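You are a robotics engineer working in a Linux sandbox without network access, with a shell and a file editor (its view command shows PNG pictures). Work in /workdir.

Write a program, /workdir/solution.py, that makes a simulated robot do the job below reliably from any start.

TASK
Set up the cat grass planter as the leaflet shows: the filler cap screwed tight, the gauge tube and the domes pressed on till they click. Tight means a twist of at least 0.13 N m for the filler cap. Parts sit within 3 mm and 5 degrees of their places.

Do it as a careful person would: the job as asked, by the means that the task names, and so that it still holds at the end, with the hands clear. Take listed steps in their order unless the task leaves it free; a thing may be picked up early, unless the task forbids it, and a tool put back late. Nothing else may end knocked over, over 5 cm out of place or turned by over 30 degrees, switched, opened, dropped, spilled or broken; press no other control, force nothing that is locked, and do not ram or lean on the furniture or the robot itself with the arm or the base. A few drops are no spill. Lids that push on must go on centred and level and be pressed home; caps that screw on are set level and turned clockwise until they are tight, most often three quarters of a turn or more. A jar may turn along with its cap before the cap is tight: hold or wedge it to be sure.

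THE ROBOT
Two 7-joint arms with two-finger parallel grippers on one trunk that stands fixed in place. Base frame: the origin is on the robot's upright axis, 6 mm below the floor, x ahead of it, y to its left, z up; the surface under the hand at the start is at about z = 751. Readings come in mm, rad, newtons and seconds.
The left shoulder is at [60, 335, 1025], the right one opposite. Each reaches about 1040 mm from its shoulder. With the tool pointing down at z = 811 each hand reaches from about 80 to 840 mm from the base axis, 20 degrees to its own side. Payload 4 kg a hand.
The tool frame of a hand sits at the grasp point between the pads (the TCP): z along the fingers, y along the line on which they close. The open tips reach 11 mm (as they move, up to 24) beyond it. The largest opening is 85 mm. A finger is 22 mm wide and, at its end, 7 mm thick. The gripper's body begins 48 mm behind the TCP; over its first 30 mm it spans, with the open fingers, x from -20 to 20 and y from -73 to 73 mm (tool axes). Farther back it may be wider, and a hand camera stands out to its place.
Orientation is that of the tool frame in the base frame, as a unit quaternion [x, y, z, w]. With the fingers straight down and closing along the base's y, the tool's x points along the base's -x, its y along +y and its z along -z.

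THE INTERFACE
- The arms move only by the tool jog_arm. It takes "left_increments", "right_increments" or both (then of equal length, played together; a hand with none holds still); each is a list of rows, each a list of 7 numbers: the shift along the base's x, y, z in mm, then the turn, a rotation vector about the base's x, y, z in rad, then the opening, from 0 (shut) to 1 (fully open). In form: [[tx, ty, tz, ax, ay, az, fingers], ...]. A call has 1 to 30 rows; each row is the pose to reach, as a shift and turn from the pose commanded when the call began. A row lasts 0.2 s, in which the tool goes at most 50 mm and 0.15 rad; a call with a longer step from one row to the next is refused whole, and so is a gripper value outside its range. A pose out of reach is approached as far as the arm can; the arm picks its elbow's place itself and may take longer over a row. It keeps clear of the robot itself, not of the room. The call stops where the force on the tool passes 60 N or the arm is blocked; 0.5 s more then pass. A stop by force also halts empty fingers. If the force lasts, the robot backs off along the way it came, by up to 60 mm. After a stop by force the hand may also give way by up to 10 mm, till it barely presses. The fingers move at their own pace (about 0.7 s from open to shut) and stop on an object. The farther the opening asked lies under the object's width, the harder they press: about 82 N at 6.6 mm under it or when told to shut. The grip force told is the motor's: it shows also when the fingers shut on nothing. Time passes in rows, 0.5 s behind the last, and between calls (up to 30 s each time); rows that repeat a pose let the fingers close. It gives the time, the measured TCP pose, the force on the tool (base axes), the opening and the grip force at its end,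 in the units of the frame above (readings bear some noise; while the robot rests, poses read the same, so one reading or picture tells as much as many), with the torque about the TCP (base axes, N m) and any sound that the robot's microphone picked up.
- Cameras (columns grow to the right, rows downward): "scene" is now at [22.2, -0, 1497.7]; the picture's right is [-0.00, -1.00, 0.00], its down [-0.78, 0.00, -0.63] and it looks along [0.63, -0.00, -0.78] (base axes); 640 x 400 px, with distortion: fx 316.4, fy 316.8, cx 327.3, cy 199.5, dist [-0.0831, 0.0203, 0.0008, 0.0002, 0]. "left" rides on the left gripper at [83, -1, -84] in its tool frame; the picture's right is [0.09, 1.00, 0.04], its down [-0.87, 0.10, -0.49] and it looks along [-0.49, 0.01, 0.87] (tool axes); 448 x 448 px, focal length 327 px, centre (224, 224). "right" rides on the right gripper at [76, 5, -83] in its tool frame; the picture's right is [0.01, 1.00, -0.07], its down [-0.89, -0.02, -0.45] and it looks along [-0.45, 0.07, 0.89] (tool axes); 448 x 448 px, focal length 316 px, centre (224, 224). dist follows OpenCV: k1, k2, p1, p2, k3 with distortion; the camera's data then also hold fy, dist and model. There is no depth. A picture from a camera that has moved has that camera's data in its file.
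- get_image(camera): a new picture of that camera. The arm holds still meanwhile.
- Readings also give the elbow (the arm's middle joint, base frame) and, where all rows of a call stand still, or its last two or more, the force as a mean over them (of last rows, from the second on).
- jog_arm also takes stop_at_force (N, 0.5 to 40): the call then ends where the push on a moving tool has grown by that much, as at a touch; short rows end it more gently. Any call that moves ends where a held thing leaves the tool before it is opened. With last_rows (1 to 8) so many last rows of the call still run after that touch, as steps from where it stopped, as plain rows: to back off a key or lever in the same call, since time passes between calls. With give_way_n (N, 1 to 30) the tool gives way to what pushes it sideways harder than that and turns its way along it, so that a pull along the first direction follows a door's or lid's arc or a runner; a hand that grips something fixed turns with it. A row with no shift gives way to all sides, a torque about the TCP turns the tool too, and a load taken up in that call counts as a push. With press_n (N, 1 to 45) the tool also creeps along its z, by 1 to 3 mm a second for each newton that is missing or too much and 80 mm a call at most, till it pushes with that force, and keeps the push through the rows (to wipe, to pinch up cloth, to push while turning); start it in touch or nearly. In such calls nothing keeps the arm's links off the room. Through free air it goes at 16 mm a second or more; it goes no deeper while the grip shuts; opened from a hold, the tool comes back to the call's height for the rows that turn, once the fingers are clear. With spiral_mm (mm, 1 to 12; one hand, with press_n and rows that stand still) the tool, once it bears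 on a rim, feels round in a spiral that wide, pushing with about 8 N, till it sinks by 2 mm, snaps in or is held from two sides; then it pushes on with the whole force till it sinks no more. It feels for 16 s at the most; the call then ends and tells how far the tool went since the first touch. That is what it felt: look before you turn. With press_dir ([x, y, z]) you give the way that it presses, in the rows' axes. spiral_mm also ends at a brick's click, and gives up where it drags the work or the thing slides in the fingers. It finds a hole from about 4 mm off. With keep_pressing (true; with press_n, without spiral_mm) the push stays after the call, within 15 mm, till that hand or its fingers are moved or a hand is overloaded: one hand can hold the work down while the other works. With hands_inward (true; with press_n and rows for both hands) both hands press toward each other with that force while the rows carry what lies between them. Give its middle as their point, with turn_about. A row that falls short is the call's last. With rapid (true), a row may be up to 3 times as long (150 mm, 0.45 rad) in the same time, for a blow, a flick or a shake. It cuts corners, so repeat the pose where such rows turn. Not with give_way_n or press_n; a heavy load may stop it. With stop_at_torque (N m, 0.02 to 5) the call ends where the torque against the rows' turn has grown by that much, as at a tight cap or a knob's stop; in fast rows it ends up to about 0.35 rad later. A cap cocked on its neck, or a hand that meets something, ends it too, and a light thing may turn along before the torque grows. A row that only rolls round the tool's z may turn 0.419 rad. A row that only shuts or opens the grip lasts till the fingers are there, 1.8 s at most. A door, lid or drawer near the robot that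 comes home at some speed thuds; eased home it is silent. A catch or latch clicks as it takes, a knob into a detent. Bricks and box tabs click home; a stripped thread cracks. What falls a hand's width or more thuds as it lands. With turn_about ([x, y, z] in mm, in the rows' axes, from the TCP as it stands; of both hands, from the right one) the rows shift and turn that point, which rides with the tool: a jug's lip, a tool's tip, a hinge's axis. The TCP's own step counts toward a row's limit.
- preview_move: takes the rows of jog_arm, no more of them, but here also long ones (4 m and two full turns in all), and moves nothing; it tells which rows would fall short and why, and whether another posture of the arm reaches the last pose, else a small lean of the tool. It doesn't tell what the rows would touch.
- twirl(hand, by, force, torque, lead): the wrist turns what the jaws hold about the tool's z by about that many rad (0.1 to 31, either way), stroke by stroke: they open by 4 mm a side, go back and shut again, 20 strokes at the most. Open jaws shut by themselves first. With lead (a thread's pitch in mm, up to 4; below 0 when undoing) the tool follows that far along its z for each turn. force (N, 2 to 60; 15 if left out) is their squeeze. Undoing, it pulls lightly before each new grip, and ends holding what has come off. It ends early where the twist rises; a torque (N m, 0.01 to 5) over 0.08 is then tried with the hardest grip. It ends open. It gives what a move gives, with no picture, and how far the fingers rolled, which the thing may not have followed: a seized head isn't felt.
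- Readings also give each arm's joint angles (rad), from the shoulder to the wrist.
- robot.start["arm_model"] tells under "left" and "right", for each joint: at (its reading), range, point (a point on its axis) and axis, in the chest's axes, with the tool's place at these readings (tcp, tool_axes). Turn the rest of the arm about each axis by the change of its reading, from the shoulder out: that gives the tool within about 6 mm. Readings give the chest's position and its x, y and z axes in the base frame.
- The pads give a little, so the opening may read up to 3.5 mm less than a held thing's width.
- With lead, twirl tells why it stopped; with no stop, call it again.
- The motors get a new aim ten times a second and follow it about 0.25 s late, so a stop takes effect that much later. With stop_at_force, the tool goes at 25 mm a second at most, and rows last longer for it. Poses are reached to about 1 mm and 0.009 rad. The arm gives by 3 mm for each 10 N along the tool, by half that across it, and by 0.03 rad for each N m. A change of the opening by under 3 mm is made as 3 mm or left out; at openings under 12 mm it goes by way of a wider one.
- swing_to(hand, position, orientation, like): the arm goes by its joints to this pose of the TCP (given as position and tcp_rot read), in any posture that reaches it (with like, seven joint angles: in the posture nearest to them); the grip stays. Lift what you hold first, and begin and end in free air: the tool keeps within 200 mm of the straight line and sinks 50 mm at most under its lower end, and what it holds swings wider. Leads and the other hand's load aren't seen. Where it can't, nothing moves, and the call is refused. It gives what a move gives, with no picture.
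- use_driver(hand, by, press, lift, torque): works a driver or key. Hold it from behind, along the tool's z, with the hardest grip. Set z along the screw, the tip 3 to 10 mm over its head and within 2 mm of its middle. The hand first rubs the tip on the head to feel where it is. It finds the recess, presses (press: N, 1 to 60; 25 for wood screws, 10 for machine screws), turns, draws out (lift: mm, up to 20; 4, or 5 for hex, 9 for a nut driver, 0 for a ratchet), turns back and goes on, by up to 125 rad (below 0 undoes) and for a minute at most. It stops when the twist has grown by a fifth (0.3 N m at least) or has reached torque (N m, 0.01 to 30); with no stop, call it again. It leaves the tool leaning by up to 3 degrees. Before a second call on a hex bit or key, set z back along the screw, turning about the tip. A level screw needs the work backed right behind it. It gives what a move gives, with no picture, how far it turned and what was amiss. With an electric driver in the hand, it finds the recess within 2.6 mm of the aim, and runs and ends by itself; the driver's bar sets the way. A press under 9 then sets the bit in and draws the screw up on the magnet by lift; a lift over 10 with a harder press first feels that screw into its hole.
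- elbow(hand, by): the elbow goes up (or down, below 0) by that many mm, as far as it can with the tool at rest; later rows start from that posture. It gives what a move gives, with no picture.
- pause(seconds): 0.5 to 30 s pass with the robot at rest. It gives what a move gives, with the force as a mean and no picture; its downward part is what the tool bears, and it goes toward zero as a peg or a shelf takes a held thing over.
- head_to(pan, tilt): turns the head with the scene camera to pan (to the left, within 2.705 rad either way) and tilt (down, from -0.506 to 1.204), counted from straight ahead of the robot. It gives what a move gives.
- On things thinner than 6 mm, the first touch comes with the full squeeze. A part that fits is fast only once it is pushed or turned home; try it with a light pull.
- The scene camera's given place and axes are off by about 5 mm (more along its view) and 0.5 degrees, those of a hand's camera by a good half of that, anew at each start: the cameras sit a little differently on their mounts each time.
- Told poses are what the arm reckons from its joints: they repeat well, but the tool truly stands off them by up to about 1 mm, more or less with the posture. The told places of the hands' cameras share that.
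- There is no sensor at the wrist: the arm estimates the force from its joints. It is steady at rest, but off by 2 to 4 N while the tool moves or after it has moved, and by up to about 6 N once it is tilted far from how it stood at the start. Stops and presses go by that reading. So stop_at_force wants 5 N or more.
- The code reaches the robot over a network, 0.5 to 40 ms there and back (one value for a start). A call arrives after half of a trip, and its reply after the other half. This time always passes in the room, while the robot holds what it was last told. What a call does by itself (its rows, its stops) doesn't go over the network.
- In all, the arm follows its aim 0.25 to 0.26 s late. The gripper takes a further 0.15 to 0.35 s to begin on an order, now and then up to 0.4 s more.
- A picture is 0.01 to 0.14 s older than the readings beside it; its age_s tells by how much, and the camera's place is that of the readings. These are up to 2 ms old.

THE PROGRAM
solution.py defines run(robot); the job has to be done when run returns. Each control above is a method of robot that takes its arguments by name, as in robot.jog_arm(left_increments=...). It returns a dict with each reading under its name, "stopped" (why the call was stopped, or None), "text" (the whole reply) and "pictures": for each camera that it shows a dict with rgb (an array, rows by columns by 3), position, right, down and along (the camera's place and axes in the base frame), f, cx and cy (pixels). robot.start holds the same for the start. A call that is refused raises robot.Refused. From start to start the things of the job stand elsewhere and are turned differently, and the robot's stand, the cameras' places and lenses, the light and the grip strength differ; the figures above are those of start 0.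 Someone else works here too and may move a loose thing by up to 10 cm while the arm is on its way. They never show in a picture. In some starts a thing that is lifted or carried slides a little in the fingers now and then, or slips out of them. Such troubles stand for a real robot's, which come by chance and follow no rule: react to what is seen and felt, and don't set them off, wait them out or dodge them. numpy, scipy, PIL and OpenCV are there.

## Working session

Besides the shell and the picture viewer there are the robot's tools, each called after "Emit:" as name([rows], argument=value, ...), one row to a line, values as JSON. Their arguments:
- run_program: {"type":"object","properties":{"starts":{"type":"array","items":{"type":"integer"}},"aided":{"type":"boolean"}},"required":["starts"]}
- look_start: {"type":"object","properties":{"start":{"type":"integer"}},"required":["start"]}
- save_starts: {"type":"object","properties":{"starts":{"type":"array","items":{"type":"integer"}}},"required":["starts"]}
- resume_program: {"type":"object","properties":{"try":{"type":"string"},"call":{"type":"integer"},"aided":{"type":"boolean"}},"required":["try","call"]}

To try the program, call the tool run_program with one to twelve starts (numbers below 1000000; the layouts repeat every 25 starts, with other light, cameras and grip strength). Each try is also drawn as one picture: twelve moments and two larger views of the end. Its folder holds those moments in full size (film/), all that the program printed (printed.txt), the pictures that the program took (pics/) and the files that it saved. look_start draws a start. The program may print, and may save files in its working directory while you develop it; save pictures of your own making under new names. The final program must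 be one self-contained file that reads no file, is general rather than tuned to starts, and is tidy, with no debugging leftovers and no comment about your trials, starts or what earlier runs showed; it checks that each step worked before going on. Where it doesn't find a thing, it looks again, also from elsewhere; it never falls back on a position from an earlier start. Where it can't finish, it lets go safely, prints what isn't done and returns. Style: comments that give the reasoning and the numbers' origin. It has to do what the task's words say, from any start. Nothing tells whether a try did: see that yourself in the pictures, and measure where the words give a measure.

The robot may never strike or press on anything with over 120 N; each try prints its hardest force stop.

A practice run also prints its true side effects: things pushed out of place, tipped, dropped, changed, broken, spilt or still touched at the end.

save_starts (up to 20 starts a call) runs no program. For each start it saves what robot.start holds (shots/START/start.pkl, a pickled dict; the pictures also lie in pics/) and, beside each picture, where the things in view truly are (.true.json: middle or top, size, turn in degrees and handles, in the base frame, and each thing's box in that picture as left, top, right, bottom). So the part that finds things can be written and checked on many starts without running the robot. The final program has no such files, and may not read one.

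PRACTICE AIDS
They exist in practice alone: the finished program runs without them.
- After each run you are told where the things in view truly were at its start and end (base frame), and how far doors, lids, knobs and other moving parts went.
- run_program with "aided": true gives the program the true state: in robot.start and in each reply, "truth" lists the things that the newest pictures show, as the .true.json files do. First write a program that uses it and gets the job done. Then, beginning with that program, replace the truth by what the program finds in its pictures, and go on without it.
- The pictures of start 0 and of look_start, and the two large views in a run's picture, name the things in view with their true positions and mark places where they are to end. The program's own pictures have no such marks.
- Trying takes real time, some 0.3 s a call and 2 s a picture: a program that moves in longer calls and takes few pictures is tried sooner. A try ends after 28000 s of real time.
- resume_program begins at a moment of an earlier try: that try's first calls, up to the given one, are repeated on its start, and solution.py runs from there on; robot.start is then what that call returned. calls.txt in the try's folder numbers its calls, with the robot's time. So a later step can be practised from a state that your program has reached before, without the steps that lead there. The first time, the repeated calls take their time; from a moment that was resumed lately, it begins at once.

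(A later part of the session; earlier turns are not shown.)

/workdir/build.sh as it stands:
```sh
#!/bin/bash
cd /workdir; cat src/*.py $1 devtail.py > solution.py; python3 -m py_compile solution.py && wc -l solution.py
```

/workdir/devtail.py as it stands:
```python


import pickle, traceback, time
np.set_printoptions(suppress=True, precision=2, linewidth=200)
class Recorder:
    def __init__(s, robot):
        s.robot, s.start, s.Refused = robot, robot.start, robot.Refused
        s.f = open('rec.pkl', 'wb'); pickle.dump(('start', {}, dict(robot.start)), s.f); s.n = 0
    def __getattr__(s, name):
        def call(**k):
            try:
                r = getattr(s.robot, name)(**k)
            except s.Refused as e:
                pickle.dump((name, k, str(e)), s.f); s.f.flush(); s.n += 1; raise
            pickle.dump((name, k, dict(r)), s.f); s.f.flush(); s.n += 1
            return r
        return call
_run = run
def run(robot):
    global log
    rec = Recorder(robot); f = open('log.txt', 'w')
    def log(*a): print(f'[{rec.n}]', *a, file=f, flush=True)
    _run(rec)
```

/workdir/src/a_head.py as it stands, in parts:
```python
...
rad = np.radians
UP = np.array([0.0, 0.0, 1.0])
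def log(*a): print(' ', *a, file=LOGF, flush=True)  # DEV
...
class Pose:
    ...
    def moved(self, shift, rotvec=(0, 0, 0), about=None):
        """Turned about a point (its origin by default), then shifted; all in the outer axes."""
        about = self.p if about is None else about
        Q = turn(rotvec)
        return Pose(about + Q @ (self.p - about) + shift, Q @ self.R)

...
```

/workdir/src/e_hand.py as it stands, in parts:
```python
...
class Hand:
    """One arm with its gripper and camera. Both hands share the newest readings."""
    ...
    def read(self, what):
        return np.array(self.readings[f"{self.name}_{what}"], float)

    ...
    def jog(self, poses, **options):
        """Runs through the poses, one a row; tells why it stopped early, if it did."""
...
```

Emit:
run_program(starts=[246,269,270,271,272,273,274,275,276,277,278,279], aided=true)

```text
start 246: the program ran to its end; ended at 687 s after 328 calls; force stops 0; side effects: none; picture: runs/027_start246/film.png
truly, at the start (base frame, mm): level float middle [514.0, 26.0, 802.0], turned -70.0 degrees; bamboo deck middle [505.0, 245.0, 777.0], turned 103.0 degrees; seed pot middle [605.0, 521.0, 791.0], turned 167.0 degrees; seeded peat pellet middle [660.0, 31.0, 795.0], turned 140.0 degrees; seed pot middle [501.0, 639.0, 791.0], turned 97.0 degrees; seeded peat pellet middle [691.0, -3.0, 795.0], turned -147.0 degrees; seed pot middle [456.0, 430.0, 791.0], turned -107.0 degrees; seeded peat pellet middle [630.0, -74.0, 795.0], turned 112.0 degrees; filler cap middle [612.0, 602.0, 771.0], turned -106.0 degrees; gauge tube middle [692.0, -106.0, 775.0], turned 164.0 degrees; sprouting dome middle [553.0, 468.0, 779.0], turned 75.0 degrees; sprouting dome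 middle [459.0, 583.0, 779.0], turned -52.0 degrees; sprouting dome middle [566.0, -24.0, 779.0], turned 57.0 degrees; grass trough middle [645.0, 256.0, 793.0], turned -80.0 degrees; planter work board middle [645.0, 256.0, 764.0], turned -80.0 degrees
truly, at the end (base frame, mm): level float middle [664.0, 144.0, 810.0], turned -69.0 degrees; bamboo deck middle [646.0, 257.0, 832.0], turned -80.0 degrees; seed pot middle [635.0, 318.0, 825.0], turned 121.0 degrees; seeded peat pellet middle [635.0, 318.0, 833.0], turned 170.0 degrees; seed pot middle [647.0, 256.0, 825.0], turned 39.0 degrees; seeded peat pellet middle [647.0, 256.0, 833.0], turned -116.0 degrees; seed pot middle [657.0, 196.0, 825.0], turned 103.0 degrees; seeded peat pellet middle [656.0, 196.0, 833.0], turned 115.0 degrees; filler cap middle [626.0, 372.0, 845.0], turned -152.0 degrees; gauge tube middle [664.0, 144.0, 855.0], turned 117.0 degrees; sprouting dome middle [647.0, 256.0, 867.0], turned 30.0 degrees; sprouting dome middle [657.0, 196.0, 867.0], turned -125.0 degrees; sprouting dome middle [635.0, 318.0, 867.0], turned 101.0 degrees; grass trough middle [646.0, 256.0, 793.0], turned -80.0 degrees; planter work board middle [645.0, 256.0, 764.0], turned -80.0 degrees
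The planter is set up.

start 269: the program ran to its end; ended at 652 s after 319 calls; force stops 0; side effects: none; picture: runs/027_start269/film.png
truly, at the start (base frame, mm): level float middle [602.0, -148.0, 800.0], turned 133.0 degrees; bamboo deck middle [594.0, 88.0, 775.0], turned 84.0 degrees; seed pot middle [721.0, 464.0, 789.0], turned 149.0 degrees; seeded peat pellet middle [723.0, -141.0, 793.0], turned 120.0 degrees; seed pot middle [680.0, 396.0, 789.0], turned 144.0 degrees; seeded peat pellet middle [729.0, -250.0, 793.0], turned 41.0 degrees; seed pot middle [577.0, 310.0, 789.0], turned -121.0 degrees; seeded peat pellet middle [689.0, -169.0, 793.0], turned -7.0 degrees; filler cap middle [752.0, 334.0, 769.0], turned 104.0 degrees; gauge tube middle [590.0, -299.0, 773.0], turned 146.0 degrees; sprouting dome middle [552.0, 400.0, 777.0], turned -164.0 degrees; sprouting dome middle [598.0, 474.0, 777.0], turned 57.0 degrees; sprouting dome middle [561.0, -233.0, 777.0], turned 97.0 degrees; grass trough middle [709.0, 94.0, 791.0], turned -92.0 degrees; planter work board middle [709.0, 94.0, 762.0], turned -92.0 degrees
truly, at the end (base frame, mm): level float middle [705.0, -20.0, 808.0], turned 148.0 degrees; bamboo deck middle [711.0, 94.0, 830.0], turned -92.0 degrees; seed pot middle [712.0, 156.0, 823.0], turned 89.0 degrees; seeded peat pellet middle [712.0, 156.0, 831.0], turned 89.0 degrees; seed pot middle [710.0, 94.0, 823.0], turned 100.0 degrees; seeded peat pellet middle [707.0, 31.0, 831.0], turned 117.0 degrees; seed pot middle [708.0, 31.0, 823.0], turned 119.0 degrees; seeded peat pellet middle [710.0, 94.0, 831.0], turned -7.0 degrees; filler cap middle [715.0, 211.0, 843.0], turned 90.0 degrees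; gauge tube middle [707.0, -20.0, 852.0], turned -132.0 degrees; sprouting dome middle [708.0, 31.0, 864.0], turned 45.0 degrees; sprouting dome middle [710.0, 94.0, 864.0], turned -60.0 degrees; sprouting dome middle [712.0, 156.0, 864.0], turned 127.0 degrees
The planter is set up.

start 270: the program ran to its end; ended at 891 s after 420 calls; force stops 0; side effects: none; picture: runs/027_start270/film.png
truly, at the start (base frame, mm): level float middle [719.0, -304.0, 788.0], turned -69.0 degrees; bamboo deck middle [576.0, -124.0, 763.0], turned 90.0 degrees; seed pot middle [722.0, 112.0, 778.0], turned -128.0 degrees; seeded peat pellet middle [717.0, -381.0, 782.0], turned -162.0 degrees; seed pot middle [701.0, 269.0, 778.0], turned 25.0 degrees; seeded peat pellet middle [606.0, -488.0, 782.0], turned 25.0 degrees; seed pot middle [791.0, 211.0, 778.0], turned 149.0 degrees; seeded peat pellet middle [533.0, -518.0, 774.0], turned 60.0 degrees; filler cap middle [553.0, 101.0, 755.0], turned -78.0 degrees; gauge tube middle [680.0, -509.0, 761.0], turned 72.0 degrees; sprouting dome middle [573.0, 165.0, 766.0], turned -84.0 degrees; sprouting dome middle [597.0, 312.0, 763.0], turned -62.0 degrees; sprouting dome middle [526.0, -434.0, 766.0], turned -78.0 degrees
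truly, at the end (base frame, mm): bamboo deck middle [708.0, -113.0, 818.0], turned -97.0 degrees; seed pot middle [717.0, -52.0, 812.0], turned -128.0 degrees; seeded peat pellet middle [717.0, -51.0, 820.0], turned -163.0 degrees; seed pot middle [708.0, -114.0, 812.0], turned 65.0 degrees; seeded peat pellet middle [707.0, -115.0, 820.0], turned 87.0 degrees; seed pot middle [701.0, -175.0, 812.0], turned 134.0 degrees; seeded peat pellet middle [701.0, -176.0, 820.0], turned -164.0 degrees; filler cap middle [723.0, 3.0, 831.0], turned -144.0 degrees; gauge tube middle [693.0, -226.0, 841.0], turned -131.0 degrees; sprouting dome middle [717.0, -52.0, 853.0], turned -99.0 degrees; sprouting dome middle [701.0, -175.0, 853.0], turned 78.0 degrees; sprouting dome middle [708.0, -114.0, 853.0], turned 56.0 degrees; tea towel middle [549.0, 689.0, 878.0], its own corners [[398.0, 823.0, 876.0], [400.0, 818.0, 877.0], [406.0, 819.0, 879.0], [411.0, 818.0, 881.0]], 27% lying open; ironing board middle [450.0, 700.0, 434.0], turned -7.0 degrees
The planter is set up.

start 271: the program ran to its end; ended at 768 s after 369 calls; force stops 0; side effects: none; picture: runs/027_start271/film.png
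truly, at the start (base frame, mm): level float middle [514.0, 26.0, 802.0], turned -70.0 degrees; bamboo deck middle [505.0, 245.0, 777.0], turned 103.0 degrees; seed pot middle [605.0, 521.0, 791.0], turned 167.0 degrees; seeded peat pellet middle [660.0, 31.0, 795.0], turned 140.0 degrees; seed pot middle [501.0, 639.0, 791.0], turned 97.0 degrees; seeded peat pellet middle [691.0, -3.0, 795.0], turned -147.0 degrees; seed pot middle [456.0, 430.0, 791.0], turned -107.0 degrees; seeded peat pellet middle [630.0, -74.0, 795.0], turned 112.0 degrees; filler cap middle [612.0, 602.0, 771.0], turned -106.0 degrees; gauge tube middle [692.0, -106.0, 775.0], turned 164.0 degrees; sprouting dome middle [553.0, 468.0, 779.0], turned 75.0 degrees; sprouting dome middle [459.0, 583.0, 779.0], turned -52.0 degrees; sprouting dome middle [566.0, -24.0, 779.0], turned 57.0 degrees; grass trough middle [645.0, 256.0, 793.0], turned -80.0 degrees; planter work board middle [645.0, 256.0, 764.0], turned -80.0 degrees
truly, at the end (base frame, mm): level float middle [662.0, 143.0, 810.0], turned -71.0 degrees; bamboo deck middle [645.0, 256.0, 832.0], turned -81.0 degrees; seed pot middle [637.0, 317.0, 825.0], turned 122.0 degrees; seeded peat pellet middle [636.0, 317.0, 833.0], turned 170.0 degrees; seed pot middle [646.0, 256.0, 825.0], turned 22.0 degrees; seeded peat pellet middle [646.0, 256.0, 833.0], turned -161.0 degrees; seed pot middle [655.0, 194.0, 825.0], turned 103.0 degrees; seeded peat pellet middle [654.0, 194.0, 833.0], turned 112.0 degrees; filler cap middle [627.0, 372.0, 845.0], turned -151.0 degrees; gauge tube middle [662.0, 144.0, 855.0], turned -78.0 degrees; sprouting dome middle [646.0, 256.0, 867.0], turned 15.0 degrees; sprouting dome middle [655.0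, 194.0, 867.0], turned -126.0 degrees; sprouting dome middle [637.0, 317.0, 867.0], turned 101.0 degrees; grass trough middle [645.0, 256.0, 793.0], turned -81.0 degrees; planter work board middle [645.0, 256.0, 764.0], turned -80.0 degrees
The planter is set up.

start 272: the program ran to its end; ended at 635 s after 313 calls; force stops 0; side effects: none; picture: runs/027_start272/film.png
truly, at the start (base frame, mm): level float middle [552.0, -28.0, 786.0], turned 9.0 degrees; bamboo deck middle [525.0, 184.0, 761.0], turned -86.0 degrees; seed pot middle [520.0, 456.0, 775.0], turned 55.0 degrees; seeded peat pellet middle [611.0, -62.0, 779.0], turned -105.0 degrees; seed pot middle [465.0, 439.0, 775.0], turned -150.0 degrees; seeded peat pellet middle [613.0, -109.0, 779.0], turned -99.0 degrees; seed pot middle [632.0, 445.0, 775.0], turned 35.0 degrees; seeded peat pellet middle [570.0, -145.0, 779.0], turned -44.0 degrees; filler cap middle [512.0, 371.0, 755.0], turned -9.0 degrees; gauge tube middle [646.0, -230.0, 759.0], turned 47.0 degrees; sprouting dome middle [625.0, 511.0, 763.0], turned 173.0 degrees; sprouting dome middle [473.0, 510.0, 763.0], turned -116.0 degrees; sprouting dome middle [764.0, -183.0, 763.0], turned 28.0 degrees; grass trough middle [661.0, 164.0, 777.0], turned -82.0 degrees; planter work board middle [661.0, 164.0, 748.0], turned -82.0 degrees
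truly, at the end (base frame, mm): level float middle [677.0, 50.0, 794.0], turned 8.0 degrees; bamboo deck middle [662.0, 163.0, 816.0], turned -83.0 degrees; seed pot middle [655.0, 224.0, 809.0], turned -5.0 degrees; seeded peat pellet middle [655.0, 224.0, 817.0], turned -76.0 degrees; seed pot middle [662.0, 162.0, 809.0], turned -104.0 degrees; seeded peat pellet middle [671.0, 101.0, 817.0], turned -84.0 degrees; seed pot middle [672.0, 100.0, 809.0], turned 6.0 degrees; seeded peat pellet middle [661.0, 162.0, 817.0], turned -14.0 degrees; filler cap middle [647.0, 279.0, 829.0], turned 96.0 degrees; gauge tube middle [677.0, 50.0, 838.0], turned 93.0 degrees; sprouting dome middle [655.0, 224.0, 850.0], turned 98.0 degrees; sprouting dome middle [672.0, 100.0, 850.0], turned 79.0 degrees; sprouting dome middle [662.0, 162.0, 850.0], turned 27.0 degrees
The planter is set up.

start 273: the program ran to its end; ended at 792 s after 373 calls; force stops 0; side effects: none; picture: runs/027_start273/film.png
truly, at the start (base frame, mm): level float middle [506.0, -102.0, 790.0], turned -38.0 degrees; bamboo deck middle [540.0, 66.0, 765.0], turned 93.0 degrees; seed pot middle [597.0, 315.0, 779.0], turned -123.0 degrees; seeded peat pellet middle [664.0, -182.0, 783.0], turned -98.0 degrees; seed pot middle [694.0, 425.0, 779.0], turned 68.0 degrees; seeded peat pellet middle [660.0, -255.0, 783.0], turned 170.0 degrees; seed pot middle [704.0, 329.0, 779.0], turned -87.0 degrees; seeded peat pellet middle [549.0, -208.0, 783.0], turned -115.0 degrees; filler cap middle [530.0, 431.0, 759.0], turned 98.0 degrees; gauge tube middle [660.0, -304.0, 763.0], turned -49.0 degrees; sprouting dome middle [521.0, 323.0, 767.0], turned -90.0 degrees; sprouting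 dome middle [657.0, 498.0, 765.0], turned 3.0 degrees; sprouting dome middle [584.0, -310.0, 767.0], turned -58.0 degrees; grass trough middle [661.0, 75.0, 781.0], turned -92.0 degrees; planter work board middle [661.0, 75.0, 752.0], turned -92.0 degrees
truly, at the end (base frame, mm): bamboo deck middle [663.0, 75.0, 820.0], turned -92.0 degrees; seed pot middle [665.0, 137.0, 813.0], turned -169.0 degrees; seeded peat pellet middle [663.0, 75.0, 821.0], turned -41.0 degrees; seed pot middle [664.0, 75.0, 813.0], turned 8.0 degrees; seeded peat pellet middle [660.0, 14.0, 821.0], turned -142.0 degrees; seed pot middle [660.0, 13.0, 813.0], turned -131.0 degrees; seeded peat pellet middle [664.0, 138.0, 821.0], turned -57.0 degrees; filler cap middle [666.0, 192.0, 833.0], turned -23.0 degrees; gauge tube middle [659.0, -39.0, 843.0], turned 117.0 degrees; sprouting dome middle [664.0, 75.0, 855.0], turned -61.0 degrees; sprouting dome middle [660.0, 13.0, 855.0], turned -55.0 degrees; sprouting dome middle [665.0, 137.0, 855.0], turned 77.0 degrees
pellet in the orange pot: it slipped out of the fingers
The planter is set up.

start 274: the program ran to its end; ended at 691 s after 328 calls; force stops 0; side effects: none; picture: runs/027_start274/film.png
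truly, at the start (base frame, mm): level float middle [517.0, -3.0, 790.0], turned 65.0 degrees; bamboo deck middle [501.0, 262.0, 765.0], turned -64.0 degrees; seed pot middle [524.0, 639.0, 780.0], turned -143.0 degrees; seeded peat pellet middle [590.0, 41.0, 784.0], turned 60.0 degrees; seed pot middle [602.0, 490.0, 780.0], turned 12.0 degrees; seeded peat pellet middle [553.0, -37.0, 784.0], turned -172.0 degrees; seed pot middle [585.0, 677.0, 780.0], turned 46.0 degrees; seeded peat pellet middle [559.0, -99.0, 784.0], turned 87.0 degrees; filler cap middle [462.0, 602.0, 759.0], turned -106.0 degrees; gauge tube middle [669.0, -3.0, 763.0], turned -92.0 degrees; sprouting dome middle [604.0, 618.0, 768.0], turned 123.0 degrees; sprouting dome middle [465.0, 534.0, 768.0], turned 52.0 degrees; sprouting dome middle [751.0, -100.0, 768.0], turned 11.0 degrees; grass trough middle [637.0, 279.0, 781.0], turned -81.0 degrees; planter work board middle [637.0, 279.0, 752.0], turned -81.0 degrees
truly, at the end (base frame, mm): level float middle [656.0, 167.0, 798.0], turned 95.0 degrees; bamboo deck middle [638.0, 280.0, 820.0], turned -81.0 degrees; seed pot middle [629.0, 340.0, 814.0], turned 97.0 degrees; seeded peat pellet middle [630.0, 340.0, 822.0], turned 90.0 degrees; seed pot middle [639.0, 280.0, 814.0], turned -94.0 degrees; seeded peat pellet middle [649.0, 218.0, 822.0], turned -172.0 degrees; seed pot middle [648.0, 218.0, 814.0], turned -30.0 degrees; seeded peat pellet middle [639.0, 280.0, 822.0], turned 135.0 degrees; filler cap middle [620.0, 395.0, 833.0], turned -150.0 degrees; gauge tube middle [657.0, 167.0, 843.0], turned -33.0 degrees; sprouting dome middle [629.0, 340.0, 855.0], turned 79.0 degrees; sprouting dome middle [639.0, 280.0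, 855.0], turned 67.0 degrees; sprouting dome middle [648.0, 218.0, 855.0], turned 101.0 degrees; grass trough middle [638.0, 279.0, 781.0], turned -81.0 degrees; planter work board middle [638.0, 279.0, 752.0], turned -81.0 degrees
The planter is set up.

start 275: the program ran to its end; ended at 725 s after 348 calls; force stops 0; side effects: none; picture: runs/027_start275/film.png
truly, at the start (base frame, mm): level float middle [497.0, 163.0, 799.0], turned 62.0 degrees; bamboo deck middle [534.0, 10.0, 774.0], turned -88.0 degrees; seed pot middle [521.0, 217.0, 789.0], turned 97.0 degrees; seeded peat pellet middle [677.0, -172.0, 793.0], turned -107.0 degrees; seed pot middle [678.0, 333.0, 789.0], turned -117.0 degrees; seeded peat pellet middle [658.0, -295.0, 793.0], turned -20.0 degrees; seed pot middle [533.0, 302.0, 789.0], turned -82.0 degrees; seeded peat pellet middle [539.0, -324.0, 793.0], turned -22.0 degrees; filler cap middle [575.0, 328.0, 768.0], turned -110.0 degrees; gauge tube middle [680.0, -229.0, 772.0], turned -7.0 degrees; sprouting dome middle [711.0, 409.0, 777.0], turned 106.0 degrees; sprouting dome middle [529.0, 426.0, 777.0], turned -38.0 degrees; sprouting dome middle [646.0, -362.0, 777.0], turned 150.0 degrees; grass trough middle [660.0, 32.0, 790.0], turned -92.0 degrees; planter work board middle [660.0, 32.0, 761.0], turned -92.0 degrees
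truly, at the end (base frame, mm): level float middle [652.0, -82.0, 807.0], turned 45.0 degrees; bamboo deck middle [659.0, 33.0, 829.0], turned -94.0 degrees; seed pot middle [663.0, 95.0, 823.0], turned 82.0 degrees; seeded peat pellet middle [662.0, 95.0, 831.0], turned -46.0 degrees; seed pot middle [660.0, 33.0, 823.0], turned -178.0 degrees; seeded peat pellet middle [660.0, 33.0, 831.0], turned 55.0 degrees; seed pot middle [656.0, -28.0, 823.0], turned -65.0 degrees; seeded peat pellet middle [656.0, -29.0, 831.0], turned -36.0 degrees; filler cap middle [667.0, 150.0, 842.0], turned -156.0 degrees; gauge tube middle [652.0, -81.0, 852.0], turned 167.0 degrees; sprouting dome middle [663.0, 95.0, 864.0], turned 91.0 degrees; sprouting dome middle [656.0, -28.0, 864.0], turned 172.0 degrees; sprouting dome middle [660.0, 33.0, 864.0], turned 165.0 degrees; tea towel middle [431.0, 818.0, 889.0], its own corners [[269.0, 937.0, 887.0], [270.0, 933.0, 888.0], [277.0, 934.0, 890.0], [282.0, 934.0, 892.0]], 27% lying open
The planter is set up.

start 276: the program ran to its end; ended at 698 s after 336 calls; force stops 0; side effects: none; picture: runs/027_start276/film.png
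truly, at the start (base frame, mm): level float middle [508.0, -164.0, 800.0], turned -125.0 degrees; bamboo deck middle [586.0, 47.0, 775.0], turned -112.0 degrees; seed pot middle [678.0, 216.0, 789.0], turned 85.0 degrees; seeded peat pellet middle [693.0, -251.0, 793.0], turned -14.0 degrees; seed pot middle [754.0, 367.0, 789.0], turned -92.0 degrees; seeded peat pellet middle [679.0, -366.0, 793.0], turned -6.0 degrees; seed pot middle [683.0, 297.0, 789.0], turned 108.0 degrees; seeded peat pellet middle [557.0, -267.0, 793.0], turned 39.0 degrees; filler cap middle [592.0, 300.0, 769.0], turned -118.0 degrees; gauge tube middle [554.0, -366.0, 773.0], turned 72.0 degrees; sprouting dome middle [777.0, 278.0, 777.0], turned -4.0 degrees; sprouting dome middle [626.0, 412.0, 777.0], turned 51.0 degrees; sprouting dome middle [480.0, -361.0, 777.0], turned 165.0 degrees; grass trough middle [701.0, 3.0, 791.0], turned -101.0 degrees; planter work board middle [701.0, 3.0, 762.0], turned -101.0 degrees
truly, at the end (base frame, mm): level float middle [680.0, -109.0, 808.0], turned -81.0 degrees; bamboo deck middle [703.0, 3.0, 830.0], turned -101.0 degrees; seed pot middle [715.0, 65.0, 823.0], turned -5.0 degrees; seeded peat pellet middle [715.0, 64.0, 831.0], turned -13.0 degrees; seed pot middle [703.0, 3.0, 823.0], turned 177.0 degrees; seeded peat pellet middle [703.0, 3.0, 831.0], turned 69.0 degrees; seed pot middle [691.0, -58.0, 823.0], turned 2.0 degrees; seeded peat pellet middle [691.0, -59.0, 831.0], turned 10.0 degrees; filler cap middle [726.0, 118.0, 843.0], turned 169.0 degrees; gauge tube middle [680.0, -109.0, 852.0], turned -116.0 degrees; sprouting dome middle [715.0, 65.0, 864.0], turned 11.0 degrees; sprouting dome middle [691.0, -58.0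, 864.0], turned -84.0 degrees; sprouting dome middle [703.0, 3.0, 864.0], turned -75.0 degrees
The planter is set up.

start 277: the program ran to its end; ended at 720 s after 337 calls; force stops 0; side effects: none; picture: runs/027_start277/film.png
truly, at the start (base frame, mm): level float middle [718.0, -228.0, 789.0], turned -103.0 degrees; bamboo deck middle [567.0, 15.0, 764.0], turned 95.0 degrees; seed pot middle [614.0, 228.0, 778.0], turned -112.0 degrees; seeded peat pellet middle [584.0, -175.0, 782.0], turned -72.0 degrees; seed pot middle [707.0, 209.0, 778.0], turned 64.0 degrees; seeded peat pellet middle [603.0, -428.0, 774.0], turned -42.0 degrees; seed pot middle [648.0, 395.0, 778.0], turned -93.0 degrees; seeded peat pellet middle [748.0, -379.0, 782.0], turned -43.0 degrees; filler cap middle [557.0, 211.0, 758.0], turned -163.0 degrees; gauge tube middle [609.0, -364.0, 762.0], turned -171.0 degrees; sprouting dome middle [559.0, 312.0, 766.0], turned 143.0 degrees; sprouting dome middle [540.0, 404.0, 766.0], turned 39.0 degrees; sprouting dome middle [550.0, -339.0, 766.0], turned -180.0 degrees; grass trough middle [697.0, 2.0, 780.0], turned -89.0 degrees; planter work board middle [697.0, 2.0, 751.0], turned -89.0 degrees
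truly, at the end (base frame, mm): level float middle [700.0, -112.0, 797.0], turned -103.0 degrees; bamboo deck middle [698.0, 2.0, 819.0], turned -89.0 degrees; seed pot middle [697.0, 64.0, 812.0], turned 173.0 degrees; seeded peat pellet middle [698.0, 65.0, 820.0], turned -57.0 degrees; seed pot middle [698.0, 3.0, 812.0], turned 79.0 degrees; seeded peat pellet middle [699.0, -59.0, 820.0], turned 62.0 degrees; seed pot middle [699.0, -59.0, 812.0], turned 162.0 degrees; seeded peat pellet middle [697.0, 2.0, 820.0], turned 16.0 degrees; filler cap middle [695.0, 119.0, 832.0], turned -162.0 degrees; gauge tube middle [700.0, -112.0, 841.0], turned -174.0 degrees; sprouting dome middle [698.0, 3.0, 853.0], turned 8.0 degrees; sprouting dome middle [699.0, -59.0, 853.0], turned -111.0 degrees; sprouting dome middle [697.0, 64.0, 853.0], turned 135.0 degrees; tea towel middle [421.0, 772.0, 878.0], its own corners [[251.0, 882.0, 876.0], [253.0, 878.0, 878.0], [260.0, 879.0, 879.0], [264.0, 879.0, 881.0]], 27% lying open; ironing board middle [321.0, 768.0, 434.0], turned 1.0 degrees
The planter is set up.

start 278: the program ran to its end; ended at 915 s after 430 calls; force stops 0; side effects: none; picture: runs/027_start278/film.png
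truly, at the start (base frame, mm): level float middle [596.0, -46.0, 800.0], turned -9.0 degrees; bamboo deck middle [611.0, 158.0, 775.0], turned 93.0 degrees; seed pot middle [772.0, 391.0, 789.0], turned 13.0 degrees; seeded peat pellet middle [563.0, 502.0, 793.0], turned 145.0 degrees; seed pot middle [609.0, -285.0, 789.0], turned -91.0 degrees; seeded peat pellet middle [730.0, -258.0, 793.0], turned -68.0 degrees; seed pot middle [635.0, 406.0, 789.0], turned -107.0 degrees; seeded peat pellet middle [659.0, -269.0, 793.0], turned -17.0 degrees; filler cap middle [678.0, 470.0, 769.0], turned -178.0 degrees; gauge tube middle [654.0, -204.0, 773.0], turned 22.0 degrees; sprouting dome middle [685.0, 520.0, 777.0], turned -111.0 degrees; sprouting dome middle [745.0, 470.0, 777.0], turned 153.0 degrees; sprouting dome middle [819.0, -152.0, 777.0], turned 51.0 degrees; grass trough middle [753.0, 131.0, 791.0], turned -87.0 degrees; planter work board middle [753.0, 131.0, 762.0], turned -87.0 degrees
truly, at the end (base frame, mm): level float middle [760.0, 17.0, 808.0], turned -40.0 degrees; bamboo deck middle [755.0, 131.0, 830.0], turned -87.0 degrees; seed pot middle [752.0, 193.0, 823.0], turned -31.0 degrees; seeded peat pellet middle [752.0, 194.0, 831.0], turned 56.0 degrees; seed pot middle [755.0, 130.0, 823.0], turned -137.0 degrees; seeded peat pellet middle [756.0, 130.0, 831.0], turned 40.0 degrees; seed pot middle [759.0, 70.0, 823.0], turned -106.0 degrees; seeded peat pellet middle [759.0, 70.0, 831.0], turned 12.0 degrees; filler cap middle [748.0, 248.0, 843.0], turned 122.0 degrees; gauge tube middle [761.0, 17.0, 852.0], turned 170.0 degrees; sprouting dome middle [752.0, 193.0, 864.0], turned -141.0 degrees; sprouting dome middle [755.0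, 130.0, 864.0], turned 59.0 degrees; sprouting dome middle [759.0, 70.0, 864.0], turned 51.0 degrees
yellow pot: it slipped out of the fingers
The planter is set up.

start 279: the program ran to its end; ended at 684 s after 327 calls; force stops 0; side effects: none; picture: runs/027_start279/film.png
truly, at the start (base frame, mm): level float middle [610.0, 7.0, 803.0], turned -35.0 degrees; bamboo deck middle [545.0, 130.0, 778.0], turned 90.0 degrees; seed pot middle [661.0, 469.0, 792.0], turned -140.0 degrees; seeded peat pellet middle [734.0, -108.0, 796.0], turned 39.0 degrees; seed pot middle [754.0, 472.0, 792.0], turned -70.0 degrees; seeded peat pellet middle [723.0, -173.0, 796.0], turned 88.0 degrees; seed pot middle [710.0, 539.0, 792.0], turned 161.0 degrees; seeded peat pellet middle [625.0, -256.0, 796.0], turned 119.0 degrees; filler cap middle [584.0, 373.0, 772.0], turned -139.0 degrees; gauge tube middle [627.0, -171.0, 776.0], turned -159.0 degrees; sprouting dome middle [582.0, 425.0, 780.0], turned 110.0 degrees; sprouting dome middle [577.0, 532.0, 780.0], turned -68.0 degrees; sprouting dome middle [559.0, -226.0, 780.0], turned -59.0 degrees; grass trough middle [700.0, 144.0, 794.0], turned -92.0 degrees; planter work board middle [700.0, 144.0, 765.0], turned -92.0 degrees
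truly, at the end (base frame, mm): level float middle [687.0, 30.0, 811.0], turned -37.0 degrees; bamboo deck middle [697.0, 145.0, 833.0], turned -95.0 degrees; seed pot middle [703.0, 206.0, 826.0], turned 145.0 degrees; seeded peat pellet middle [703.0, 206.0, 834.0], turned 84.0 degrees; seed pot middle [698.0, 145.0, 826.0], turned -160.0 degrees; seeded peat pellet middle [697.0, 145.0, 834.0], turned 133.0 degrees; seed pot middle [692.0, 84.0, 826.0], turned 86.0 degrees; seeded peat pellet middle [693.0, 83.0, 834.0], turned -151.0 degrees; filler cap middle [707.0, 261.0, 846.0], turned -81.0 degrees; gauge tube middle [687.0, 31.0, 855.0], turned -65.0 degrees; sprouting dome middle [692.0, 84.0, 867.0], turned -25.0 degrees; sprouting dome middle [698.0, 145.0, 867.0], turned -98.0 degrees; sprouting dome middle [703.0, 206.0, 867.0], turned -43.0 degrees
The planter is set up.
```

```bash
cd /workdir && python3 an.py 27 | cut -c1-170 | head -150
```

```text
runs/027_start246 {'gauge tube': 3}
  deck: [56] hold [-1.41 -0.04 7.27] 0.3 0.59 q 0.83
  gauge tube: [146] glance tube [-0.68 -0.95 -0.06] q -0.11
  dome on the orange pot: [318] inserted [ 0.03 0.63 -3.91] [-0.5 0.6 0.7]
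runs/027_start269 {'dome on the green pot': 2}
  pellet in the orange pot: [234] centre pellet [ 0.73 -0.07 -0. ] q 0.27
  dome on the yellow pot: [249] centre pot [0.62 0.43 0. ] q 0.30
  dome on the green pot: [266] glance dome [ 0.34 -0.34 -0.01] q 0.00
runs/027_start270 {'filler cap': 2, 'gauge tube': 2, 'green pot': 3, 'dome on the orange pot': 2}
  green pot: [214] glance pot [ 0.06 -0.01 -0. ] q 0.00
runs/027_start271 {'gauge tube': 5}
  survey: [3] trough [649.45 246.9 758.41] 0.5484525204902524
  gauge tube: [165] inserted [ 1.83 0.24 12.91] [ 0.1 -1.1 -0.4]
  gauge tube: [187] hold [-2.28 0.16 3.03] 1.2 0.54 q 0.74
runs/027_start272 {'gauge tube': 2}
  gauge tube: [129] inserted [ 0.8 1.4 14.01] [-0.1 -1.9 2.2]
runs/027_start273 {'gauge tube': 3, 'pellet in the orange pot': 2, 'dome on the orange pot': 2}
  gauge tube: [150] inserted [ 0.24 0.37 13.72] [1.2 0.2 1.3]
  pellet in the orange pot: [269] reply: stopped in row 8 (right hand): the held thing left the tool; the commanded pose is now the measured one None
  pellet in the orange pot: [269] TROUBLE pellet in the orange pot it slipped out of the fingers
  dome on the green pot: [329] inserted [ 0.59 -0.53 2.82] [-0.4 1.3 1.7]
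runs/027_start274 {'gauge tube': 3}
  pellet in the green pot: [250] inserted [ 0.49 -0.09 3.64] [ 0.1 -1.1 0.4]
runs/027_start275 {'gauge tube': 3}
  gauge tube: [155] inserted [ 0.03 0.08 13.94] [ 1.7 -0.3 2.8]
  pellet in the green pot: [268] base [ 0.42 0.3 -0.07] 0.10 q 0.44
  pellet in the orange pot: [283] base [ 0.27 0.56 -0.02] 0.38 q 0.42
runs/027_start276 {}

runs/027_start277 {'gauge tube': 3}
  gauge tube: [152] inserted [ 0.71 -0.1 13.93] [-0.4 -2.2 3.2]
runs/027_start278 {'gauge tube': 3, 'yellow pot': 5}
  gauge tube: [161] inserted [-0.05 -0.31 13.5 ] [-1.6 1.5 -1.2]
  yellow pot: [195] glance pot [-0.19 0.13 0. ] q 0.00
  yellow pot: [210] reply: stopped in row 15 (left hand): the held thing left the tool; the commanded pose is now the measured one None
  yellow pot: [210] TROUBLE yellow pot it slipped out of the fingers
runs/027_start279 {'gauge tube': 2}
  gauge tube: [146] base [-3.81 0. 0.1 ] -2.63 q 0.93
```

```bash
cd /workdir && grep -E "twist|screw" runs/027_start279/log.txt | cut -c1-120; grep -E "twist|screw" runs/027_start275/log.txt | cut -c1-120; cat > rot.py <<'E'
import sys,glob,re
for n in sys.argv[1:]:
  for d in sorted(glob.glob(f'runs/{int(n):03d}_start*')):
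    L=[re.sub(' +',' ',l.strip()) for l in open(d+'/log.txt')]
    T=[l.split() for l in L if ' twist ' in l]
    j=max(i for i,l in enumerate(L) if ' twist ' in l)
    b=next((l for l in L[j:] if ' base ' in l),'')
    print(d[5:], next(l for l in L if ' screw ' in l)[5:], ' '.join(f"{t[3]}{'*' if t[4]=='True' else ''}/{t[5]}" for t in T if int(t[3])>690), 'F',T[-1][-1], b.split(']')[-1])
E
python3 rot.py 25 26 27
```

```text
[72] screw left [  0.    68.44 150.  ]
[80] twist 150 150 False 0.07 [ 1.1 -2.1 14.6] 32.0 88.8
[86] twist 150 300 False 0.14 [ 0.8 -1.6 15.1] 32.0 89.4
[92] twist 150 449 False 0.3 [ 0.  -3.  17.2] 32.0 88.2
[98] twist 150 599 False 0.15 [ 0.2 -1.1 14.5] 32.0 88.1
[104] twist 112 711 False 0.22 [ 0.5 -1.2 16. ] 32.0 89.4
[106] twist 11 720 True 0.19 [ 0.9 -1.4  1.4] 32.0 88.6
[108] twist 11 721 True 0.16 [ 0.6 -1.9  1.1] 32.0 89.8
[78] screw left [  0.    57.96 150.  ]
[86] twist 150 150 False 0.1 [ 2.8 -2.6 13.4] 31.9 68.3
[92] twist 150 300 False -0.11 [ 0.9 -1.  15.5] 31.9 68.7
[98] twist 150 450 False 0.01 [ 0.  -1.3 16.1] 31.9 68.3
[104] twist 150 600 False -0.12 [ 1.5 -0.1 16.7] 31.9 68.3
[110] twist 112 711 False 0.16 [-0.3 -1.7 14.9] 31.9 69.2
[112] twist 11 720 True -0.02 [ 1.1 -0.2 -0.3] 31.9 68.5
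[114] twist 11 721 True -0.02 [ 1.2 -0.5  0. ] 31.9 68.2
025_start238 screw left [ 0. 65.63 150. ] 711/0.27 722/0.66 733/0.56 F 39.6  -0.73 q 0.88
025_start240 screw left [ 0. 69.42 150. ] 711/0.11 721*/0.02 722*/-0.04 F 55.7  -0.16 q 0.91
025_start241 screw left [ 10. 66.87 150. ] 711/0.03 719*/0.03 720*/0.1 F 65.9  -2.09 q 0.90
025_start243 screw left [20. 21.38 90. ] 711/0.15 719*/-0.07 719*/-0.02 F 68.2  -0.41 q 0.90
025_start244 screw left [ 0. 64.38 150. ] 711/0.21 721*/-0.06 722*/-0.1 F 65.0  -0.36 q 0.85
025_start246  screw left [ 0. 78.84 150. ] 712/0.22 721*/0.16 721*/0.09 F 77.7  -0.27 q 0.93
025_start247 screw left [ 0. 69.65 150. ] 711/-0.07 720*/-0.09 720*/-0.15 F 74.4  -0.43 q 0.87
025_start249 screw left [ 0. 81.03 150. ] 711/0.13 719*/-0.02 720*/-0.08 F 63.2  -1.15 q 0.95
025_start250 screw left [ 0. 57.87 150. ] 711/0.12 719*/0.03 721*/0.0 F 74.2  -0.27 q 0.94
025_start254 screw left [ 0. 68.59 150. ] 711/0.11 720*/0.04 720*/-0.06 F 49.5  -0.16 q 0.95
025_start255 screw left [ 0. 70.29 150. ] 711/0.04 721*/-0.11 722*/-0.12 F 30.8  -0.08 q 0.81
025_start261  screw left [20. 28.36 90. ] 711/0.32 716*/-0.24 718*/-0.05 F 61.5  -0.27 q 0.88
026_start240 screw left [ 0. 69.47 150. ] 712/0.1 720*/0.01 721*/-0.09 F 55.9  -0.07 q 0.90
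026_start246 screw left [ 0. 78.91 150. ] 711/0.1 720*/0.21 720*/0.1 F 77.3  -0.16 q 0.92
026_start247 screw left [ 0. 69.57 150. ] 711/-0.04 720*/-0.11 720*/-0.18 F 75.2  -0.16 q 0.87
026_start262 screw left [ 0. 81.69 150. ] 711/0.22 722/0.21 734/0.51 745/0.5 F 48.8  0.03 q 0.83
026_start263 screw left [ 0. 65.71 150. ] 711/0.23 719*/0.02 720*/0.01 F 65.7  -0.78 q 0.88
026_start264 screw left [ 10. 51.02 120. ] 711/0.22 720*/0.03 721*/0.09 F 29.9  -0.18 q 0.87
026_start265 screw left [ 0. 69.34 150. ] 711/0.03 720*/-0.03 720*/0.0 F 86.5  -0.17 q 0.91
026_start266 screw left [ 10. 66.85 150. ] 711/0.19 719*/0.03 720*/-0.15 F 43.8  0.08 q 0.92
026_start267 screw left [ 10. 51.33 120. ] 711/0.18 722/0.02 724*/-0.31 726*/-0.15 F 61.0  -0.25 q 0.92
026_start268 screw left [20. 21.4 90. ] 711/0.04 718*/-0.01 720*/-0.04 F 46.3  -0.51 q 0.85
027_start246 screw left [ 0. 78.89 150. ] 711/0.15 720*/0.03 720*/0.06 F 79.2  -0.45 q 0.85
027_start269 screw left [ 0. 64.28 150. ] 711/0.09 720*/-0.1 721*/-0.15 F 52.3  -0.07 q 0.86
027_start270 screw right [20. 71.97 90. ] 711/0.11 717*/-0.03 718*/0.0 F 74.4  -0.30 q 0.94
027_start271 screw left [ 0. 78.76 150. ] 711/0.21 720*/-0.08 720*/-0.1 F 59.3  -0.79 q 0.91
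027_start272 screw left [ 0. 69.42 150. ] 711/0.09 719*/-0.02 720*/-0.01 F 59.5  -0.35 q 0.91
027_start273 screw left [ 0. 61.65 150. ] 711/0.23 721*/0.08 721*/0.1 F 66.5  -0.29 q 0.95
027_start274 screw left [ 0. 81.06 150. ] 711/0.07 722*/-0.04 723*/-0.1 F 41.1  -0.09 q 0.93
027_start275 screw left [ 0. 57.96 150. ] 711/0.16 720*/-0.02 721*/-0.02 F 68.2  -1.45 q 0.92
027_start276 screw left [10. 26.82 90. ] 711/0.01 716*/-0.11 716*/0.01 F 90.6  -0.17 q 0.90
027_start277 screw left [ 0. 56.23 150. ] 711/0.21 720*/0.13 720*/0.15 F 78.8  -0.41 q 0.96
027_start278 screw left [ 10. 52.7 120. ] 711/0.07 719*/0.12 719*/-0.08 F 91.2  -0.42 q 0.91
027_start279 screw left [ 0. 68.44 150. ] 711/0.22 720*/0.19 721*/0.16 F 89.8  -2.63 q 0.93
```

```bash
cd /workdir && sed -n 105,112p runs/027_start279/calls.txt | cut -c1-160; cat > exp/unscrew.py <<'E'

def run(robot):
    hand = Hand(robot, "left", dict(robot.start))
    hand.opening = 23.5
    start = hand.pose
    def show(a):
        t = {t['name']: t for t in hand.readings.get('truth', [])}
        print(a, hand.read("torque")[2], hand.read("contact_force")[2], [(k[:8], t[k].get('yaw', t[k].get('turn'))) for k in ('filler cap', 'bamboo deck') if k in t])
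    print([t for t in hand.readings.get('truth', []) if t['name'] == 'filler cap'])
    show(0)
    for a in (1, 2, 3, 4, 6, 8, 10, 14, 18, 24):
        hand.jog([start.moved(0, UP * rad(a))] * 4)
        show(a)
E
./build.sh exp/unscrew.py
```

```text
105 240.4 s jog_arm
106 242.0 s jog_arm
107 243.8 s jog_arm
108 244.8 s jog_arm
109 246.5 s jog_arm
110 248.1 s jog_arm
111 249.2 s jog_arm
112 250.1 s jog_arm
1840 solution.py
```

Emit:
resume_program(try="027_start279", call=109, aided=true)

```text
start 279: the program ran to its end; ended at 260 s after 10 calls; force stops 0; side effects: kit planter cap is still touched; picture: runs/028_start279/film.png
truly, at the start (base frame, mm): level float middle [610.0, 7.0, 803.0], turned -35.0 degrees; bamboo deck middle [545.0, 130.0, 778.0], turned 90.0 degrees; seed pot middle [661.0, 469.0, 792.0], turned -140.0 degrees; seeded peat pellet middle [734.0, -108.0, 796.0], turned 39.0 degrees; seed pot middle [754.0, 472.0, 792.0], turned -70.0 degrees; seeded peat pellet middle [723.0, -173.0, 796.0], turned 88.0 degrees; seed pot middle [710.0, 539.0, 792.0], turned 161.0 degrees; seeded peat pellet middle [625.0, -256.0, 796.0], turned 119.0 degrees; filler cap middle [584.0, 373.0, 772.0], turned -139.0 degrees; gauge tube middle [627.0, -171.0, 776.0], turned -159.0 degrees; sprouting dome middle [582.0, 425.0, 780.0], turned 110.0 degrees; sprouting dome middle [577.0, 532.0, 780.0], turned -68.0 degrees; sprouting dome middle [559.0, -226.0, 780.0], turned -59.0 degrees; grass trough middle [700.0, 144.0, 794.0], turned -92.0 degrees; planter work board middle [700.0, 144.0, 765.0], turned -92.0 degrees
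truly, at the end (base frame, mm): level float middle [686.0, 30.0, 811.0], turned -37.0 degrees; bamboo deck middle [696.0, 145.0, 833.0], turned -95.0 degrees; seed pot middle [661.0, 469.0, 792.0], turned -140.0 degrees; seeded peat pellet middle [734.0, -108.0, 796.0], turned 39.0 degrees; seed pot middle [754.0, 472.0, 792.0], turned -70.0 degrees; seeded peat pellet middle [723.0, -173.0, 796.0], turned 88.0 degrees; seed pot middle [710.0, 539.0, 792.0], turned 161.0 degrees; seeded peat pellet middle [625.0, -256.0, 796.0], turned 119.0 degrees; filler cap middle [706.0, 261.0, 846.0], turned -57.0 degrees; gauge tube middle [627.0, -170.0, 776.0], turned 111.0 degrees; sprouting dome middle [582.0, 425.0, 780.0], turned 110.0 degrees; sprouting dome middle [577.0, 532.0, 780.0], turned -68.0 degrees; sprouting dome middle [559.0, -226.0, 780.0], turned -59.0 degrees; grass trough middle [695.0, 144.0, 794.0], turned -95.0 degrees; planter work board middle [700.0, 144.0, 765.0], turned -92.0 degrees; planter leaflet middle [997.0, 190.0, 887.0], turned -95.0 degrees
[{'name': 'filler cap', 'centre': [706.0, 261.0, 846.0], 'size': [32.0, 32.0, 18.0], 'yaw': -81.0, 'tilt': 0, 'foot_top_z': [837.0, 855.0]}]
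0 0.14 1.1 [('filler c', -81.0), ('bamboo d', -95.0)]
1 0.0 2.7 [('filler c', -80.0), ('bamboo d', -95.0)]
2 0.03 0.7 [('filler c', -79.0), ('bamboo d', -95.0)]
3 -0.08 1.6 [('filler c', -78.0), ('bamboo d', -95.0)]
4 0.04 1.1 [('filler c', -77.0), ('bamboo d', -95.0)]
6 0.02 2.2 [('filler c', -75.0), ('bamboo d', -95.0)]
8 0.03 0.7 [('filler c', -73.0), ('bamboo d', -95.0)]
10 0.0 0.8 [('filler c', -71.0), ('bamboo d', -95.0)]
14 0.06 1.7 [('filler c', -67.0), ('bamboo d', -95.0)]
18 0.12 1.6 [('filler c', -63.0), ('bamboo d', -95.0)]
24 0.21 0.7 [('filler c', -57.0), ('bamboo d', -95.0)]
```

```bash
cd /workdir && cat > exp/unscrew.py <<'E'

def run(robot):
    hand = Hand(robot, "left", dict(robot.start))
    hand.opening = 23.5
    start = hand.pose
    A = [1, 3, 6, 10, 15, 20, 25, 30, 40, 50, 60]
    T = {1: [], -1: []}
    for rep in range(4):
        for d in 1, -1:
            row = []
            for a in (A + [66])[::1] if d == 1 else A[::-1] + [0]:
                hand.jog([start.moved(UP * 3 * a / 360, UP * rad(a))] * 3)
                row.append(hand.read("torque")[2])
            T[d].append(row[:-1][::d])
    print(A); print(np.array(T[1])); print(np.array(T[-1])); print((np.mean(T[-1], 0) - np.mean(T[1], 0)) / 2)
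E
./build.sh exp/unscrew.py
```

```text
1842 solution.py
```

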